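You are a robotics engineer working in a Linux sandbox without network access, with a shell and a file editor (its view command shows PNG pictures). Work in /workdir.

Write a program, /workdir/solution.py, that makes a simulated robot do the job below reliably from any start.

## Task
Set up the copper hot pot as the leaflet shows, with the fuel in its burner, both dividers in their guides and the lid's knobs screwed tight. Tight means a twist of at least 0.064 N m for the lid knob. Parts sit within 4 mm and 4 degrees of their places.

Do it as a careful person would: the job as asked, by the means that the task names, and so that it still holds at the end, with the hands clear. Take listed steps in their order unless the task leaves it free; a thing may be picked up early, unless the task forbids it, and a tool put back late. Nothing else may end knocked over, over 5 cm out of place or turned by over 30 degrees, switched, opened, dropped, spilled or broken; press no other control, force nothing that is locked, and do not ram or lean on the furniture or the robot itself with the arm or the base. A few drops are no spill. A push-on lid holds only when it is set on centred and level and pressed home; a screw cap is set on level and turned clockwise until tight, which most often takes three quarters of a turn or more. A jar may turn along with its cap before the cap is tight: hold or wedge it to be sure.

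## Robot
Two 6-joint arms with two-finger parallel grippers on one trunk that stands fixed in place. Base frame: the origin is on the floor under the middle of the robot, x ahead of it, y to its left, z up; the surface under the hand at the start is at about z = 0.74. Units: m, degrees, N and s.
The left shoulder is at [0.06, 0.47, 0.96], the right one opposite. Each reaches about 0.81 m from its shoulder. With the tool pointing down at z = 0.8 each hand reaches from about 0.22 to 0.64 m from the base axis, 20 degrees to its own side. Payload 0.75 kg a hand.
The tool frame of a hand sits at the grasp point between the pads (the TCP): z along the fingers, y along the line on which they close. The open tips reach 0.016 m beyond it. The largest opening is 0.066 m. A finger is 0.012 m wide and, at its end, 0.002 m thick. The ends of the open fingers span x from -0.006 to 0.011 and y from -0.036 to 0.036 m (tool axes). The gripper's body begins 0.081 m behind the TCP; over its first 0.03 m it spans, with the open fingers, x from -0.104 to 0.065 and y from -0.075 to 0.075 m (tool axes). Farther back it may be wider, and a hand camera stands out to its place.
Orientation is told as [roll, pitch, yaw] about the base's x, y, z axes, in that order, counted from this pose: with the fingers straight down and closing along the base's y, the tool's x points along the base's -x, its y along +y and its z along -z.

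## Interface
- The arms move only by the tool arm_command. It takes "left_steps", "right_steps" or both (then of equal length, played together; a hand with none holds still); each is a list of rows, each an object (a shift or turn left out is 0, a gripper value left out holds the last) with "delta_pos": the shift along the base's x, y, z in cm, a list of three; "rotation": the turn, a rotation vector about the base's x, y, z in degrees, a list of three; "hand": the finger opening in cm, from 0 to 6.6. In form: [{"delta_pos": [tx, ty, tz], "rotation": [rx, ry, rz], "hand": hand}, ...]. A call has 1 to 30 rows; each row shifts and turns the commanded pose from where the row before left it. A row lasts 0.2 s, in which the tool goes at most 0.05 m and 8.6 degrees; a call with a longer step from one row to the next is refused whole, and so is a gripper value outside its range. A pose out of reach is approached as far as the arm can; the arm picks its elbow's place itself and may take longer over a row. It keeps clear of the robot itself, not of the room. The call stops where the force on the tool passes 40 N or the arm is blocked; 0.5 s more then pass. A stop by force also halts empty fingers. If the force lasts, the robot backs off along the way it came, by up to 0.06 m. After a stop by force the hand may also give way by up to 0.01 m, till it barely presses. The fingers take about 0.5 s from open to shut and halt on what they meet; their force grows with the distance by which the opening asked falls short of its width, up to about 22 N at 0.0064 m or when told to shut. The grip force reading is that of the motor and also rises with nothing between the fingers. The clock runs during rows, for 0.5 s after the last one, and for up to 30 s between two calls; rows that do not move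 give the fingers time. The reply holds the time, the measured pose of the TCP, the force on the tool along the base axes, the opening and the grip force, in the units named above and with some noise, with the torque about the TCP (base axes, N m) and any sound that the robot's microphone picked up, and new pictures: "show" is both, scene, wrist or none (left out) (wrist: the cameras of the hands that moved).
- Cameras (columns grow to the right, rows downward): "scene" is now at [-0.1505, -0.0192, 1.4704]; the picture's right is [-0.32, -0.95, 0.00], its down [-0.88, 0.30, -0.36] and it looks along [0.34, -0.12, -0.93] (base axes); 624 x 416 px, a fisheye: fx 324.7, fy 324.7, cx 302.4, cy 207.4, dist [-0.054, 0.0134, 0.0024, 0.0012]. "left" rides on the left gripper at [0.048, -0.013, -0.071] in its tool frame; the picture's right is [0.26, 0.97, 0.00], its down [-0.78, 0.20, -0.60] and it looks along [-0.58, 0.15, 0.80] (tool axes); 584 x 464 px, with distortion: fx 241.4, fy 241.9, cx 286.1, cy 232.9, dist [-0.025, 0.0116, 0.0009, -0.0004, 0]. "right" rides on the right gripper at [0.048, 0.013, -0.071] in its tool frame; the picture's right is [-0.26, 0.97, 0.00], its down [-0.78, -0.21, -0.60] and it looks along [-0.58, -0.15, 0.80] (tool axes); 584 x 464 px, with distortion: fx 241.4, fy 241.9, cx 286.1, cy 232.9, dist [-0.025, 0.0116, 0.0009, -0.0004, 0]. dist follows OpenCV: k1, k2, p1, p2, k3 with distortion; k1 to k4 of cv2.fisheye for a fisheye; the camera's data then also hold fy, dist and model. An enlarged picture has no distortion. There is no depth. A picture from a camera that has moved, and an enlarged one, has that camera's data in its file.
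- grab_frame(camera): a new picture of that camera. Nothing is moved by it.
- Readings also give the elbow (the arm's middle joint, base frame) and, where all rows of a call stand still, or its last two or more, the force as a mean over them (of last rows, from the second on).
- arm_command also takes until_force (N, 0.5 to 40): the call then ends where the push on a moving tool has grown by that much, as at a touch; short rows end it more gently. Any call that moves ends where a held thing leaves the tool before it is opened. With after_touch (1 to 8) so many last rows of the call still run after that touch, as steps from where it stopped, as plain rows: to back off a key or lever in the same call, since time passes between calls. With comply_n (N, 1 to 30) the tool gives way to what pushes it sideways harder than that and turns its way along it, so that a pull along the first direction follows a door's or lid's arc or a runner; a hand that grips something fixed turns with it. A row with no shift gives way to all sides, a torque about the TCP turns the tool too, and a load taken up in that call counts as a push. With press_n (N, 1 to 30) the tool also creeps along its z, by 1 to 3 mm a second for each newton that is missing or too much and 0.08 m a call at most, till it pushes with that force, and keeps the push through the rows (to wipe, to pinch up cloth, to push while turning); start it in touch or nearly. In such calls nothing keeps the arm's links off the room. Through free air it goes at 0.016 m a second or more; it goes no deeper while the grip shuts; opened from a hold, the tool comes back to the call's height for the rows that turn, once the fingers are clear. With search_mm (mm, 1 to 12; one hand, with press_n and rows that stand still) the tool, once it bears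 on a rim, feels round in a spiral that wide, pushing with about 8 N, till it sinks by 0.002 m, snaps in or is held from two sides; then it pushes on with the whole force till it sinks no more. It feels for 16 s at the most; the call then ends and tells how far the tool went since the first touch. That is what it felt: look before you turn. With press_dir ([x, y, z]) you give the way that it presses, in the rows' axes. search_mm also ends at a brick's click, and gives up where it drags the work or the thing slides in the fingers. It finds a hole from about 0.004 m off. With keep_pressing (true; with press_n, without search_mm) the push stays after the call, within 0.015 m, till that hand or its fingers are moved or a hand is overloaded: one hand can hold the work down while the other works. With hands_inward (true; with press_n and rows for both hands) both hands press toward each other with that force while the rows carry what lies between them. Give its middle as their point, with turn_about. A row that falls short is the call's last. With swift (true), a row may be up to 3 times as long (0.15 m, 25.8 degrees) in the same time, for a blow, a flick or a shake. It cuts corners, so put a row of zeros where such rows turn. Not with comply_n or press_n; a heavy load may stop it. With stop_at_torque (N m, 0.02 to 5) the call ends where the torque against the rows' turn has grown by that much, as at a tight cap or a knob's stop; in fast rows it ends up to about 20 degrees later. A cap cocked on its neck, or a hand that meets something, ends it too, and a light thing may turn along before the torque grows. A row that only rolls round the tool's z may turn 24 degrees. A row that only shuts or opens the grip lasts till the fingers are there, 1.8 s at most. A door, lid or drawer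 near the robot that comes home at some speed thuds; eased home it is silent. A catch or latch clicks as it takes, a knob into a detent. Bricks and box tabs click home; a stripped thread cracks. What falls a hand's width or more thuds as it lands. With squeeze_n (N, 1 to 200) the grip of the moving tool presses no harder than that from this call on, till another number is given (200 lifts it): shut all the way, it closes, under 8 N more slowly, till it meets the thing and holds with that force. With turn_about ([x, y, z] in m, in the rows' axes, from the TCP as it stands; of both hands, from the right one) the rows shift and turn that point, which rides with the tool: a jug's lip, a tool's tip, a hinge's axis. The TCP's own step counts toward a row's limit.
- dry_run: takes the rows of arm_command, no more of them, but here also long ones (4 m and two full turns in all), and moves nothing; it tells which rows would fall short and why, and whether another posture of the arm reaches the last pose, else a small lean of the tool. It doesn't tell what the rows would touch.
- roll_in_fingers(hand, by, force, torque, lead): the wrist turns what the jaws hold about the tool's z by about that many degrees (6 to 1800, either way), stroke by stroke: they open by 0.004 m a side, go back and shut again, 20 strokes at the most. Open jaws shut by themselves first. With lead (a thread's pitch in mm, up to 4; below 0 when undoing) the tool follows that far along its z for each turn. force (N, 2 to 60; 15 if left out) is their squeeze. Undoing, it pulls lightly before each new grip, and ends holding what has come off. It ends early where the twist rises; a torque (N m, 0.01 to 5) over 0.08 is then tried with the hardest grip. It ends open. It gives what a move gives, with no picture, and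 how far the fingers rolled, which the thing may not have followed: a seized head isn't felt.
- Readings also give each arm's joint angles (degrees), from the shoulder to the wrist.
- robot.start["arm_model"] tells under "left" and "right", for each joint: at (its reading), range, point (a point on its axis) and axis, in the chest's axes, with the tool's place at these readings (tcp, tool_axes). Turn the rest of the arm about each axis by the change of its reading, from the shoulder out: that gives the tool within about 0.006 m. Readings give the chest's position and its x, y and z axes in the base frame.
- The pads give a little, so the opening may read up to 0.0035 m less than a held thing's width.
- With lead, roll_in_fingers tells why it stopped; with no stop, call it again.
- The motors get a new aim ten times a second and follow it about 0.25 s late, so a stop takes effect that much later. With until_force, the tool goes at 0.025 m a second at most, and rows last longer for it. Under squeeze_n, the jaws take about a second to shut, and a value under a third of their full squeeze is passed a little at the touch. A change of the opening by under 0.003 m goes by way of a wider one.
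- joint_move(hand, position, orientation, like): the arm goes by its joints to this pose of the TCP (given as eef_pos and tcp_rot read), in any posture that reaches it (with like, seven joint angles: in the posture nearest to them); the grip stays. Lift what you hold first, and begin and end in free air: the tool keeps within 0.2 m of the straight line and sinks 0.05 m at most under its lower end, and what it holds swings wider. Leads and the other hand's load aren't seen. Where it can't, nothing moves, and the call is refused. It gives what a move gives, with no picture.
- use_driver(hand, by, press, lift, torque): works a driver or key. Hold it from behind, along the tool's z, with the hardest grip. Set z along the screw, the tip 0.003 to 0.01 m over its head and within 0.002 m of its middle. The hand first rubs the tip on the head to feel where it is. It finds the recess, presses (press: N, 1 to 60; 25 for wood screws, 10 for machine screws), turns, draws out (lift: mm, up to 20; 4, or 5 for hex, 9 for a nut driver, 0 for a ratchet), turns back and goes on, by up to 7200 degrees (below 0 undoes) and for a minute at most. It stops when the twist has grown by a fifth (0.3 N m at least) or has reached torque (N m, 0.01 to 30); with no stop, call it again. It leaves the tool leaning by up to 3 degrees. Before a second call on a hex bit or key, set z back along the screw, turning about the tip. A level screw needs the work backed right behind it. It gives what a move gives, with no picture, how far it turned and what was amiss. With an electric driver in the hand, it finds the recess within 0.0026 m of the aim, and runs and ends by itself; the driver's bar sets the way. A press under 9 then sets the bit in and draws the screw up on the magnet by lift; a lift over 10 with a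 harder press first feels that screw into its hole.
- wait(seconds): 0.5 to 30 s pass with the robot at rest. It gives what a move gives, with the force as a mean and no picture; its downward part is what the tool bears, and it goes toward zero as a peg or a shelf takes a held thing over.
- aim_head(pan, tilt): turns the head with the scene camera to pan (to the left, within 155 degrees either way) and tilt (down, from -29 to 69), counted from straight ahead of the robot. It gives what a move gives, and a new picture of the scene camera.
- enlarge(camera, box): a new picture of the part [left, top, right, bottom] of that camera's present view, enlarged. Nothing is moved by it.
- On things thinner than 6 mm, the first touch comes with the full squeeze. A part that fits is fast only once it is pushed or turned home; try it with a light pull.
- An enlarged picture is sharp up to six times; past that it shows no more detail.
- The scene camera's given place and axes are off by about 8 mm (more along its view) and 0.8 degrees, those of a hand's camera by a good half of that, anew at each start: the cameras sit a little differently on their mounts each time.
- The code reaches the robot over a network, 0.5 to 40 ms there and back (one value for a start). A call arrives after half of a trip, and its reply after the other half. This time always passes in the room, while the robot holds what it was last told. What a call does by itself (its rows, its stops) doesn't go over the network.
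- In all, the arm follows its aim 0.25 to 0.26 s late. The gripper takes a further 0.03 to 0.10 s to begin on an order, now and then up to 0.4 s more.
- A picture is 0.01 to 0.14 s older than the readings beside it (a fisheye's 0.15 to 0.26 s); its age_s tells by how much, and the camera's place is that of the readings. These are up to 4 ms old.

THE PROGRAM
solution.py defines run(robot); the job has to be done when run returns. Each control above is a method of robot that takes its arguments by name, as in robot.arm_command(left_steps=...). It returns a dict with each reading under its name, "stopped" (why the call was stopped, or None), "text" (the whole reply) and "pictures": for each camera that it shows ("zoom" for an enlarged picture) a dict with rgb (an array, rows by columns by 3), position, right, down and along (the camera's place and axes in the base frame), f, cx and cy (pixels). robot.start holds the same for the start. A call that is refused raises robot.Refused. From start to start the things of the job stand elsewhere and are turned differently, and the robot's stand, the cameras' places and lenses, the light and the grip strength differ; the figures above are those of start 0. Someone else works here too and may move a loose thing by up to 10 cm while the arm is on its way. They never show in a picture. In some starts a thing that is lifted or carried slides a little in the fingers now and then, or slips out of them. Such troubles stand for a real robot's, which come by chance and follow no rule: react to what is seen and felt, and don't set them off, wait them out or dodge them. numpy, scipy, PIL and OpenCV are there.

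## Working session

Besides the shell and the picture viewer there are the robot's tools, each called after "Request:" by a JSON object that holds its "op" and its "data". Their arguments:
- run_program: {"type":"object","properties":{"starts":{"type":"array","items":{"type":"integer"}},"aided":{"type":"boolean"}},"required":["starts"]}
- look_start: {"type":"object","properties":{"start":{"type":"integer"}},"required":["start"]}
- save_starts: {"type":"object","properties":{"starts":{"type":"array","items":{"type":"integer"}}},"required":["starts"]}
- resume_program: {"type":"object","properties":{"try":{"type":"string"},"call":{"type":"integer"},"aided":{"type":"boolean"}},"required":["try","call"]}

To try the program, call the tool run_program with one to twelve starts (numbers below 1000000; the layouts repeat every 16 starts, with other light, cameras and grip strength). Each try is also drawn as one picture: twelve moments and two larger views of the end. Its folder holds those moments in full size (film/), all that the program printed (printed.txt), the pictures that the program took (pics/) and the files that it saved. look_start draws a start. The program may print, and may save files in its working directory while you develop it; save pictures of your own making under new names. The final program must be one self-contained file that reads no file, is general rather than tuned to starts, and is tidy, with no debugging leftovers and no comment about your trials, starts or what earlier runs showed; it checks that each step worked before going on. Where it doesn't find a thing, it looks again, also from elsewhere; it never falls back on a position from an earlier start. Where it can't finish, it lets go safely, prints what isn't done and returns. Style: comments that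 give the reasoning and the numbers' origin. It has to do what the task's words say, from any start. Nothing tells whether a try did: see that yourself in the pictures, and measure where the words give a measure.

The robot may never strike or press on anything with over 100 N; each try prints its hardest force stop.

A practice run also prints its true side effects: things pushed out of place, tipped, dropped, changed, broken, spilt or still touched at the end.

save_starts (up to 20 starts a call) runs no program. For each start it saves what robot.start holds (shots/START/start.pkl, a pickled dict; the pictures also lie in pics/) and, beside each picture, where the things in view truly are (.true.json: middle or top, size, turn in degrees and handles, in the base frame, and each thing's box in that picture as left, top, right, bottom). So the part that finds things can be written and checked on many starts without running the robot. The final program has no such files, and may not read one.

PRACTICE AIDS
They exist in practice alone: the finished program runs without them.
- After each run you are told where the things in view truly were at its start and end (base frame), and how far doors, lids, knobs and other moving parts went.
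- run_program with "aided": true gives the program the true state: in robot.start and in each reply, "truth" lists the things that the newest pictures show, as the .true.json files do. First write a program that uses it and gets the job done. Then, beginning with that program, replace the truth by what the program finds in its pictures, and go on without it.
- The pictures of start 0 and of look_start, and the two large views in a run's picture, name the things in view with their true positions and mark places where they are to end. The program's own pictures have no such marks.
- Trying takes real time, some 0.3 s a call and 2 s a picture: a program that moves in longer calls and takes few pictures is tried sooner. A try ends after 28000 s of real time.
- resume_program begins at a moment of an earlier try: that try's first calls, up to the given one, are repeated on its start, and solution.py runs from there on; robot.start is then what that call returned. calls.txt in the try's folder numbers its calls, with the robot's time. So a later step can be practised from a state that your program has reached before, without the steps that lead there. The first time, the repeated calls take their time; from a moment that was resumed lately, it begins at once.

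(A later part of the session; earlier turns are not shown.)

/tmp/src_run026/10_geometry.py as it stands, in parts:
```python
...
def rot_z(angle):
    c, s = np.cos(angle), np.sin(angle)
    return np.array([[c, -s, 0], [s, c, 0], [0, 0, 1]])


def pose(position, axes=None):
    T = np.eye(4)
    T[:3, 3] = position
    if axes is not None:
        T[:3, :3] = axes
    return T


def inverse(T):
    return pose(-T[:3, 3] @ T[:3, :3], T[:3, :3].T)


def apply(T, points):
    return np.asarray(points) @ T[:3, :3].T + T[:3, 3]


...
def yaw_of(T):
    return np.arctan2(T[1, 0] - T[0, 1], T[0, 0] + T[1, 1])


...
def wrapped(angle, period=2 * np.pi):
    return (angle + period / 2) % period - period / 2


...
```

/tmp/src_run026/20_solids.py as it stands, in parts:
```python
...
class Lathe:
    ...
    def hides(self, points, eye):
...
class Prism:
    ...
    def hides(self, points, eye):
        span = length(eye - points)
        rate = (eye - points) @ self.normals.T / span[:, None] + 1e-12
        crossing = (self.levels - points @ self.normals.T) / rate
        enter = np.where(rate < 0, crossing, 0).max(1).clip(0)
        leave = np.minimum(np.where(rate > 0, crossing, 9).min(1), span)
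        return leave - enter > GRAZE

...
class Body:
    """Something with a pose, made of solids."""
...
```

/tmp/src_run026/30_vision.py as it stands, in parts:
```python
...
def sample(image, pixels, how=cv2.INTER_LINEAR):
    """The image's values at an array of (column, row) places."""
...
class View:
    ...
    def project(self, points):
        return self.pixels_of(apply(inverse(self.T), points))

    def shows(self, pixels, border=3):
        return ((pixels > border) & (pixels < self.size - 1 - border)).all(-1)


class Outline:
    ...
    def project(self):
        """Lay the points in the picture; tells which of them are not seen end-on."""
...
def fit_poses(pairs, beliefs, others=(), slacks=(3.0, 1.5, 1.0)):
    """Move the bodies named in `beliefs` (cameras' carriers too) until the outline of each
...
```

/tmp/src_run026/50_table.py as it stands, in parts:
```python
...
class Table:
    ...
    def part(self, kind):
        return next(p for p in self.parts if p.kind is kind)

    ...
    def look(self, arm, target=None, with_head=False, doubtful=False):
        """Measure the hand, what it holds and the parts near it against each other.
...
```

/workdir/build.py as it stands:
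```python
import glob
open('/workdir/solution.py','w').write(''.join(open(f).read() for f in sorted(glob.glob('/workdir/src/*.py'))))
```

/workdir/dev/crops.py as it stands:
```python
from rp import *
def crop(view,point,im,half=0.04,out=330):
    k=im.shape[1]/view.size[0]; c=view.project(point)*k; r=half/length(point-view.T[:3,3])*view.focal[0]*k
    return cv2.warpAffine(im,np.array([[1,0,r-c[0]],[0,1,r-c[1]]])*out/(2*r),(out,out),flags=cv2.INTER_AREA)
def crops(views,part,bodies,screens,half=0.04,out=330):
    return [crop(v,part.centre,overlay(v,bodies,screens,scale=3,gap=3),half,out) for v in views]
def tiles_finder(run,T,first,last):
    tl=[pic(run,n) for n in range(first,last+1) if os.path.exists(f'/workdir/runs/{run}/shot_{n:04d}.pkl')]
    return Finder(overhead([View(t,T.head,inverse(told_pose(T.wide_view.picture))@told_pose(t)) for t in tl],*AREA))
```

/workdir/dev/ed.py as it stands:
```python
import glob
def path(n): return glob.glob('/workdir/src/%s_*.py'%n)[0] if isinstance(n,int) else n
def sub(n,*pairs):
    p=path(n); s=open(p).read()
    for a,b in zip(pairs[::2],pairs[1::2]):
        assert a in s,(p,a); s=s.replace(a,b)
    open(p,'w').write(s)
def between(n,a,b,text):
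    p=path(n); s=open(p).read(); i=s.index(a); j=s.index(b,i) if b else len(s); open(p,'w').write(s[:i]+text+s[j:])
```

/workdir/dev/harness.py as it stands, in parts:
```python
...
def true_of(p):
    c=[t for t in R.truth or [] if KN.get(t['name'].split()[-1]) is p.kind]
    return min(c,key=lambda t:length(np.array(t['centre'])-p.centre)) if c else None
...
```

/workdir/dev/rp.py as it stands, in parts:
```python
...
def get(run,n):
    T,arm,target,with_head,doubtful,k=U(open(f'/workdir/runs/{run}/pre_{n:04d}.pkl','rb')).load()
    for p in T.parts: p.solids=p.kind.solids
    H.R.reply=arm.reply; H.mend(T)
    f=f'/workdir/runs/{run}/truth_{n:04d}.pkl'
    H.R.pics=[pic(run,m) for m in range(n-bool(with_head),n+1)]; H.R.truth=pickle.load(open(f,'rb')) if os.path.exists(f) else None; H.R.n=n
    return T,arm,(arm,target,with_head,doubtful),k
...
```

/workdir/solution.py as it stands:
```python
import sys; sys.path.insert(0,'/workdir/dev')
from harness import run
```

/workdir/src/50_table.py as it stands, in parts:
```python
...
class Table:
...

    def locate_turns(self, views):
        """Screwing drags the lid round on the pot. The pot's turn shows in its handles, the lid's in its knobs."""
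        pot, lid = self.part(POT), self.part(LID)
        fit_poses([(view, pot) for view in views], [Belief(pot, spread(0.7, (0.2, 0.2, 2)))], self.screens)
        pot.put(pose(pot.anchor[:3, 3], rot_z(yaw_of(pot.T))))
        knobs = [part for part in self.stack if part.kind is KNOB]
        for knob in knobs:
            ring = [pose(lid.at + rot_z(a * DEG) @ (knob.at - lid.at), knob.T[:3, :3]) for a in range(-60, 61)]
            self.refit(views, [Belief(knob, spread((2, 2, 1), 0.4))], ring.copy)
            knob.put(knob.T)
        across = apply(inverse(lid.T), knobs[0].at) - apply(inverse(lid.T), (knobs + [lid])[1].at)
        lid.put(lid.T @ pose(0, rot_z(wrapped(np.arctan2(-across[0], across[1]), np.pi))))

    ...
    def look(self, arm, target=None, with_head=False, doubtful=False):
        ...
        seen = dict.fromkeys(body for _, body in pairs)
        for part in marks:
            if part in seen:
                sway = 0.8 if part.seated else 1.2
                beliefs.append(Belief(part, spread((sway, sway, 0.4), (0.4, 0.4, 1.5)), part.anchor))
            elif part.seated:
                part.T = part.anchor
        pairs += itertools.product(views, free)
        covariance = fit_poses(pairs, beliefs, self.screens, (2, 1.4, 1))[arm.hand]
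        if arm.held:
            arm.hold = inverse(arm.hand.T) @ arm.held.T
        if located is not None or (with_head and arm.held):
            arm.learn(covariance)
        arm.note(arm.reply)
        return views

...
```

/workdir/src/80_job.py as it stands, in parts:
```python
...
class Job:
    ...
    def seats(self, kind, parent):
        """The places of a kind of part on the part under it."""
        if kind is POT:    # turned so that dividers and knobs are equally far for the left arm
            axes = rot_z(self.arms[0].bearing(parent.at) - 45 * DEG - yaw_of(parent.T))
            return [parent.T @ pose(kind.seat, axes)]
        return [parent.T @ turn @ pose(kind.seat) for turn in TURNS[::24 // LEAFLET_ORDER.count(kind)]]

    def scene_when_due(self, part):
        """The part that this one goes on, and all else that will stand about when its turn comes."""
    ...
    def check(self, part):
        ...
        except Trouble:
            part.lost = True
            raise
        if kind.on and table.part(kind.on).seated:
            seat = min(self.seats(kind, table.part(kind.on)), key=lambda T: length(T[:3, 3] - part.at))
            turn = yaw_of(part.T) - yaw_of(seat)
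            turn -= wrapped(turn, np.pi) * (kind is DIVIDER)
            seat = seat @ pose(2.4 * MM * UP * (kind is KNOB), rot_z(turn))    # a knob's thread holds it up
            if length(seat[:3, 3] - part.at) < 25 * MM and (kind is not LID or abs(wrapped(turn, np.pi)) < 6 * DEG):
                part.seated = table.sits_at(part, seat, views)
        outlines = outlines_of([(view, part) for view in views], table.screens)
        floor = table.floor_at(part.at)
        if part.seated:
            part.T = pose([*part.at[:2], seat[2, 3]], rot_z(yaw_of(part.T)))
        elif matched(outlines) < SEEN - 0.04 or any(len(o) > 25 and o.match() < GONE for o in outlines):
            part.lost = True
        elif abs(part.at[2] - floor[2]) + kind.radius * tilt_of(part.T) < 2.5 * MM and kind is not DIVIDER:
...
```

View /tmp/a.png

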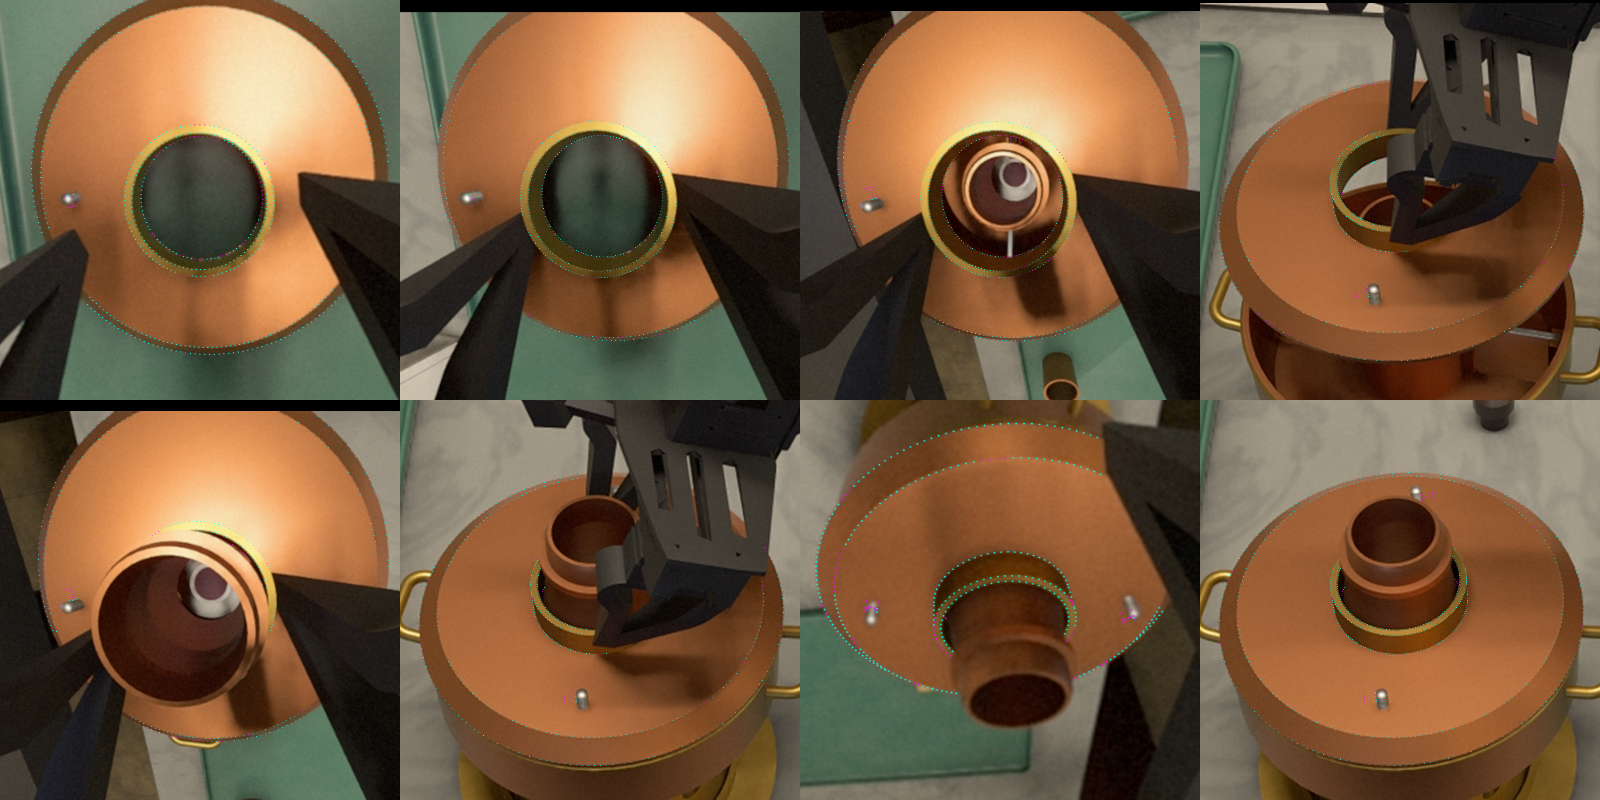

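```bash
cd /workdir/dev; cat > x_a.py <<'E'
from crops import *
import io,re
from plot import plot,grid
def studs(T,lid,views):
    angles=np.arange(-30,30.1,0.25)*DEG; out=[]
    for view,turn in itertools.product(views,TURNS[::12]):
        points=apply(lid.T@turn,[rot_z(a)@KNOB.seat+z*MM*UP for a in angles for z in (3,5.5,8)])
        pixels=view.project(points)
        hidden=np.any([b.hides(points,view.T[:3,3]) for b in T.screens if b is not lid]+[Body(lid.T,lid.solids[:1],lid.middle,lid.span).hides(points,view.T[:3,3]),~view.shows(pixels)],0)
        red,_,blue=sample(view.image,pixels).T
        grey=((blue-0.35*red)/np.percentile(red,80)).reshape(-1,3)
        grey=ndimage.gaussian_filter1d(grey,4,0); hid=ndimage.maximum_filter1d(hidden.reshape(-1,3),13,0)
        ridge=(grey-np.maximum(np.roll(grey,20,0),np.roll(grey,-20,0))).clip(0)*~hid
        out.append(ridge.mean(1)[20:-20])
    return angles[20:-20],out
for d in sorted(glob.glob('/workdir/runs/026_*/log.txt')):
    run=d.split('/')[-2]; k=0; s=''
    for l in open(d):
        if ' look ' in l and '| lid m' in l and k<26:
            k+=1
            if k%2 and k>4: continue
            H.R.log=io.StringIO(); n=int(l.split()[0]); T,arm,a,kw=get(run,n); H.R.replay=1; os.chdir('/tmp/rp'); views=T.look(*a,**kw); lid=T.part(LID)
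            an,o=studs(T,lid,views); t=true_of(lid); e=wrapped(yaw_of(lid.T)/DEG-t['yaw'],180) if t else np.nan
            s+=' | %d e%.1f:'%(n,e)+','.join('%.1f(%d)'%(e+an[r.argmax()]/DEG,100*r.max()) for r in o if r.max()>.025)
    print(run[-2:],s)
E
timeout 580 python x_a.py | cut -c1-640
```

```text
45  | 417 e1.1:1.4(20) | 419 e1.1:1.1(22) | 421 e1.2:1.2(25) | 425 e0.5:0.7(24) | 432 e1.1:1.1(35),1.1(52) | 440 e1.0:1.0(34),1.0(51) | 447 e0.9:1.2(34),0.9(51) | 457 e0.5:0.5(34),0.5(51) | 465 e0.8:0.8(34),0.8(51) | 493 e0.6:0.8(58) | 500 e0.9:0.7(58) | 527 e0.4:0.9(54) | 539 e0.4:0.9(53) | 652 e0.6:1.1(63) | 660 e0.4:1.2(61)
46  | 377 e-0.1:-0.1(16) | 379 e-0.2:-0.2(25) | 383 e-0.1:-0.1(26) | 387 e-0.1:-0.1(27) | 394 e-0.8:-0.6(33),-0.8(46) | 401 e-0.9:-0.6(33),-0.9(46) | 408 e-0.1:0.2(34),-0.1(47) | 432 e-0.7:-0.4(32),-2.4(5),0.1(40) | 439 e-0.3:-0.3(23),-0.1(27) | 468 e-0.0:-0.0(44),-1.3(9) | 475 e-0.7:-0.7(45) | 595 e-0.6:-0.3(29),-0.6(41) | 601 e-0.5:-0.0(44),-0.8(41) | 627 e-0.6:-0.4(24),-0.4(41) | 634 e-0.8:
47  | 435 e-0.8:-0.8(19) | 437 e-0.8:-0.8(26) | 440 e-0.8:-0.8(28) | 444 e-0.8:-0.8(28) | 451 e-1.1:-0.9(33),-0.9(47) | 461 e-1.0:-1.0(34),-1.0(47) | 474 e-1.2:-1.2(33),-1.2(46) | 484 e-0.5:-1.7(30),-0.5(43),-0.5(47) | 504 e-0.3:-0.3(33) | 541 e-0.5:-0.8(6),-0.5(44),-1.0(45) | 551 e-0.8:-0.5(45),-1.5(12) | 647 e-1.5:2.0(9),-1.2(45) | 673 e-1.3:-1.3(26),-1.1(25) | 682 e-1.3:-1.3(27),-1.0(28) | 708 e-1.3:
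48  | 319 e0.5:0.5(23),0.3(48) | 321 e0.6:0.6(26),0.4(53) | 325 e0.8:0.8(29),0.3(60) | 329 e0.9:0.9(29),-1.6(10) | 336 e0.4:0.4(34),-1.9(13),0.4(49) | 342 e0.5:0.5(33),-2.0(7),0.5(50) | 352 e0.7:1.4(41),0.4(11),0.4(45),0.4(52) | 376 e0.8:0.5(37) | 408 e0.7:0.7(26),0.7(47),0.2(55) | 421 e0.3:0.6(47),-0.4(13) | 428 e-0.2:0.0(47) | 545 e-0.2:-0.7(43) | 552 e0.3: | 581 e0.3: | 593 e0.3:
49  | 412 e-0.2:-0.2(23) | 414 e-0.2:-0.2(27) | 416 e-0.3:-0.3(29) | 426 e-0.2:0.0(30) | 433 e-0.8:-0.6(39),-0.6(44) | 440 e-0.7:-0.4(38),-0.7(45) | 446 e-0.7:-0.5(38),-0.7(44) | 456 e-0.8:-2.1(35),-0.8(42),-0.8(45) | 477 e-0.9:-0.9(37),-0.4(31) | 507 e-1.0:-0.5(28),-0.7(44),-1.2(55) | 513 e-1.1:-0.8(44),-2.1(13) | 520 e-1.3:-0.8(45) | 637 e-1.0:-0.7(38),-0.5(35) | 644 e-0.9:-1.2(26),-0.7(25) | 675 e-1.0:1.3(7)
50  | 349 e0.1:0.1(18),-0.4(46) | 351 e0.0:0.3(23),0.0(29) | 356 e-0.1:0.2(24),0.4(27) | 371 e0.4:0.7(24),0.9(23) | 378 e-0.5:-0.5(40),0.3(43) | 390 e0.1:0.1(40),0.9(44) | 402 e-0.2:-0.2(39),0.5(44) | 412 e-0.2:-1.2(6),0.5(49),0.0(52),0.0(49) | 435 e0.0:-0.7(25),0.5(37) | 462 e-0.0:-0.0(31),-0.5(63),-0.0(49) | 474 e-0.3:-1.0(16),-0.0(49) | 577 e4.4:-0.6(48) | 595 e-0.6:0.4(11) | 611 e0.1: | 713 e4.4:
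51  | 311 e-0.2:0.0(15) | 313 e-0.0:-0.0(26) | 316 e0.1:0.1(29) | 342 e0.9:-1.3(22),-0.8(50),-0.1(57),-0.1(63) | 347 e-0.1:0.2(22),-0.3(50) | 352 e0.1:0.4(26) | 359 e-0.3:-0.0(31),-0.3(45) | 370 e-0.2:0.0(30),-0.2(45) | 379 e-0.1:0.1(30),-0.1(44) | 387 e-0.2:0.1(29),-0.2(44) | 410 e-0.4:-0.1(46),-0.1(46) | 417 e-0.3:-0.6(30),-0.1(30) | 443 e-0.2:-0.2(43),-1.2(8) | 452 e-0.5:-0.5(42) | 562 e-1.1:-0.4(56)
52  | 429 e0.6:-0.4(45) | 431 e0.3:-0.7(52) | 434 e-0.0:-1.0(54) | 437 e-0.0:-1.0(53) | 444 e-5.4:-0.1(33),-0.1(46) | 450 e-5.4:-0.2(32),-0.2(45) | 460 e-5.2:-0.5(12),1.0(29),0.0(40),0.0(45) | 484 e-4.1:-18.9(3),-0.1(44) | 510 e-5.1:0.2(28),-1.1(44),0.2(47) | 518 e-5.3:-1.0(4),-0.0(46) | 524 e-6.0:-1.2(7),-1.2(5),-0.7(48) | 536 e-6.1:-0.6(47) | 549 e-5.8:-1.1(18),-1.6(3),-0.6(47) | 558 e-5.8:0.7(10),-0.6(46) | 570 e-5.8:-0.6(20),-0.6(47)
53  | 341 e0.1:0.3(19) | 343 e0.2:0.2(26) | 345 e0.3:0.3(28) | 351 e0.2:0.2(29) | 358 e-0.4:-0.4(38),-0.4(45) | 364 e-0.2:-0.2(38),-0.2(44) | 372 e-0.3:-0.1(38),-0.3(45) | 383 e-0.2:-0.2(38),-0.2(45) | 404 e-0.3:0.5(20),0.7(57),-0.3(49) | 411 e-0.1:-0.1(45) | 439 e-0.2:-0.2(43),-2.0(9) | 446 e-0.4:-0.4(44) | 556 e-0.6:-0.1(35),-0.1(42) | 563 e-0.3:-0.5(23),-0.0(25) | 596 e0.2:
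54  | 396 e1.8:0.6(44) | 398 e1.6:0.6(51) | 401 e1.5:0.5(56) | 406 e1.5:0.5(58) | 413 e0.5:0.7(39),0.5(42) | 420 e0.7:0.9(38),0.7(41) | 427 e0.5:0.7(39),0.5(41) | 451 e0.3:0.5(42),1.0(39) | 458 e0.3:0.1(22),0.8(25) | 492 e0.1:-0.9(9),0.4(42) | 593 e3.7:0.7(41) | 614 e0.5:0.8(42) | 647 e0.5:1.0(30),1.0(42) | 660 e0.5:1.8(11) | 772 e5.1:-19.6(3)
55  | 434 e0.8:0.8(18) | 436 e0.8:0.8(24) | 440 e0.7:0.7(27) | 445 e0.8:0.8(27) | 452 e1.0:1.0(34),1.0(48),-0.3(2) | 461 e0.1:0.1(35),0.1(48),-1.1(5) | 474 e0.9:0.9(34),0.9(47) | 483 e0.5:0.7(34),0.5(45) | 493 e0.3:1.0(38),-0.2(11),0.3(44),0.3(52) | 513 e0.3:-0.7(39),0.3(35) | 543 e0.3:0.3(45),-0.5(49) | 550 e0.1:0.3(46),-0.9(14) | 651 e6.0:3.3(11),0.5(45) | 674 e0.5:0.5(47) | 704 e0.4:0.6(27),0.9(46)
59  | 482 e0.1:0.1(21),0.1(39) | 484 e-0.9: | 486 e0.4:2.1(14) | 491 e0.1:1.6(24) | 498 e0.2:1.7(17),-0.1(40) | 502 e0.2:1.7(17),-0.1(40) | 507 e-0.0:1.7(11),-0.3(42) | 511 e-0.1:1.7(11),-0.1(42) | 516 e0.1:1.6(15),0.1(42) | 528 e0.5:-0.3(33),0.2(48),0.5(40) | 551 e0.6:0.3(48) | 561 e0.6:0.3(50) | 587 e0.3:0.5(49),-0.7(28) | 600 e-0.1:0.4(49) | 724 e0.3:0.0(29),0.5(55)
```

```bash
cd /workdir/dev; cat > x_e.py <<'E'
from ed import *
sub(50,'''    def locate_turns(self, views):
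''','''    def locate_studs(self, views):
        """The lid's turn shows only in its studs. Their edges are too short to count for much, but they
        are grey, and copper has a third as much blue as red; so their circle is scanned for a ridge of blue."""
        lid, angles, score = self.part(LID), np.arange(-30, 30.1, 0.25) * DEG, 0
        screens = [Body(b.T, b.solids[:1], b.middle, b.span) if b is lid else b for b in self.screens]
        for view, turn in itertools.product(views, TURNS[::12]):
            points = apply(lid.T @ turn, [rot_z(a) @ KNOB.seat + z * MM * UP for a in angles for z in (3, 5.5, 8)])
            pixels = view.project(points)
            hidden = np.any([body.hides(points, view.T[:3, 3]) for body in screens], 0) | ~view.shows(pixels)
            red, _, blue = sample(view.image, pixels).T
            grey = ndimage.gaussian_filter1d((blue - red / 3).reshape(-1, 3), 4, 0) / (np.percentile(red, 80) + 1)
            ridge = grey[20:-20] - np.maximum(grey[:-40], grey[40:])
            in_sight = ~ndimage.maximum_filter1d(hidden.reshape(-1, 3), 13, 0)[20:-20]
            score = score + (ridge.clip(0) * in_sight).mean(1) ** 2
        if score.max() > 0.18 ** 2:    # a stud gives 0.2 to 0.6, a glint under 0.1
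            turn = pose(0, rot_z(angles[20 + score.argmax()]))
            lid.T = lid.T @ turn
            lid.anchor = lid.anchor @ pose(0, rot_z(yaw_of(inverse(lid.anchor) @ lid.T)))

    def locate_turns(self, views):
''','''        covariance = fit_poses(pairs, beliefs, self.screens, (2, 1.4, 1))[arm.hand]
        if arm.held:
''','''        covariance = fit_poses(pairs, beliefs, self.screens, (2, 1.4, 1))[arm.hand]
        if self.part(LID) in (arm.held, target):
            self.locate_studs(views)
        if arm.held:
''')
sub(80,'''            return [parent.T @ pose(kind.seat, axes)]
''','''            return [parent.T @ pose(kind.seat, axes)]
        if kind is LID:    # screwing the knobs on will drag it back clockwise
            return [parent.T @ pose(kind.seat, rot_z(2 * DEG))]
''',"abs(wrapped(turn, np.pi)) < 6 * DEG","abs(wrapped(turn, np.pi)) < 4 * DEG")
E
python x_e.py; cat > x_a.py <<'E'
from crops import *
import io,re
for d in sorted(glob.glob('/workdir/runs/026_*/log.txt')):
    run=d.split('/')[-2]; k=0; s=[]
    for l in open(d):
        if ' look ' in l and '| lid m' in l and k<40:
            k+=1
            H.R.log=io.StringIO(); n=int(l.split()[0]); T,arm,a,kw=get(run,n); H.R.replay=1; os.chdir('/tmp/rp'); views=T.look(*a,**kw); lid=T.part(LID)
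            t=true_of(lid); s.append(wrapped(yaw_of(lid.T)/DEG-t['yaw'],180) if t else np.nan)
    print(run[-2:],' '.join('%.0f'%x for x in np.array(s)-np.nanmedian(s)).replace('-0','0'))
E
timeout 570 python x_a.py
```

```text
45 0 0 0 0 0 0 0 0 -1 0 0 -1 -1 0 0 0 0 0 0 0 0 0 0 0 0 0 1 0 0 0 5 0
46 0 0 0 0 0 -1 0 -1 0 0 0 0 0 0 0 0 0 0 0 0 0 0 0 0 0 -1 1 0 0 3 0
47 0 0 0 0 0 0 0 0 0 0 0 0 -1 1 1 0 1 0 0 0 0 0 0 0 0 0 0 1 9 1 2
48 0 0 0 0 0 0 0 0 0 0 0 0 0 0 0 0 0 0 0 -1 0 0 0 0 0 0 6 -6
49 0 0 0 1 0 0 0 0 0 0 0 0 0 0 0 0 0 0 0 0 0 0 -1 0 0 0 0 0 0 3 0 3
50 0 0 0 1 -1 0 0 0 0 0 0 0 0 0 1 0 0 0 0 -1 0 -1 0 0 0 4 1
51 0 0 0 0 0 0 0 1 0 0 0 0 0 0 0 0 0 0 0 0 0 0 0 0 0 0 0 0 0 0 0 0 0 1 -1
52 0 0 -1 -1 0 0 0 0 0 0 0 0 0 0 1 0 0 0 0 0 0 0 0 0 0 0 0 0 0 0 0 0 0 0 0 0 0 0 0 0
53 0 0 0 0 0 0 0 0 1 0 0 0 0 1 0 0 0 0 0 0 0 0 0 0 0 0 0 7 1
54 0 0 0 0 0 0 0 0 0 0 -1 0 -1 0 0 0 0 0 0 0 0 0 0 0 0 5 2
55 0 0 0 0 0 0 0 -1 0 0 0 0 0 0 0 -1 -1 -1 0 -1 0 0 1 0 0 0 0 1 0 0 0 5 3
59 0 -1 0 1 -1 0 0 0 0 -1 0 0 0 0 0 0 0 0 0 0 0 0 0 0 0 0 0 0 0 0 -1 5 2
```

```bash
cd /workdir; python build.py; python -c "
import solution; print('ok')"; python -m pyflakes solution.py 2>&1 | head; awk 'length>120' solution.py | wc -l; wc solution.py
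```

```text
ok
python3.13: No module named pyflakes
6
  2384  15290 120179 solution.py
```

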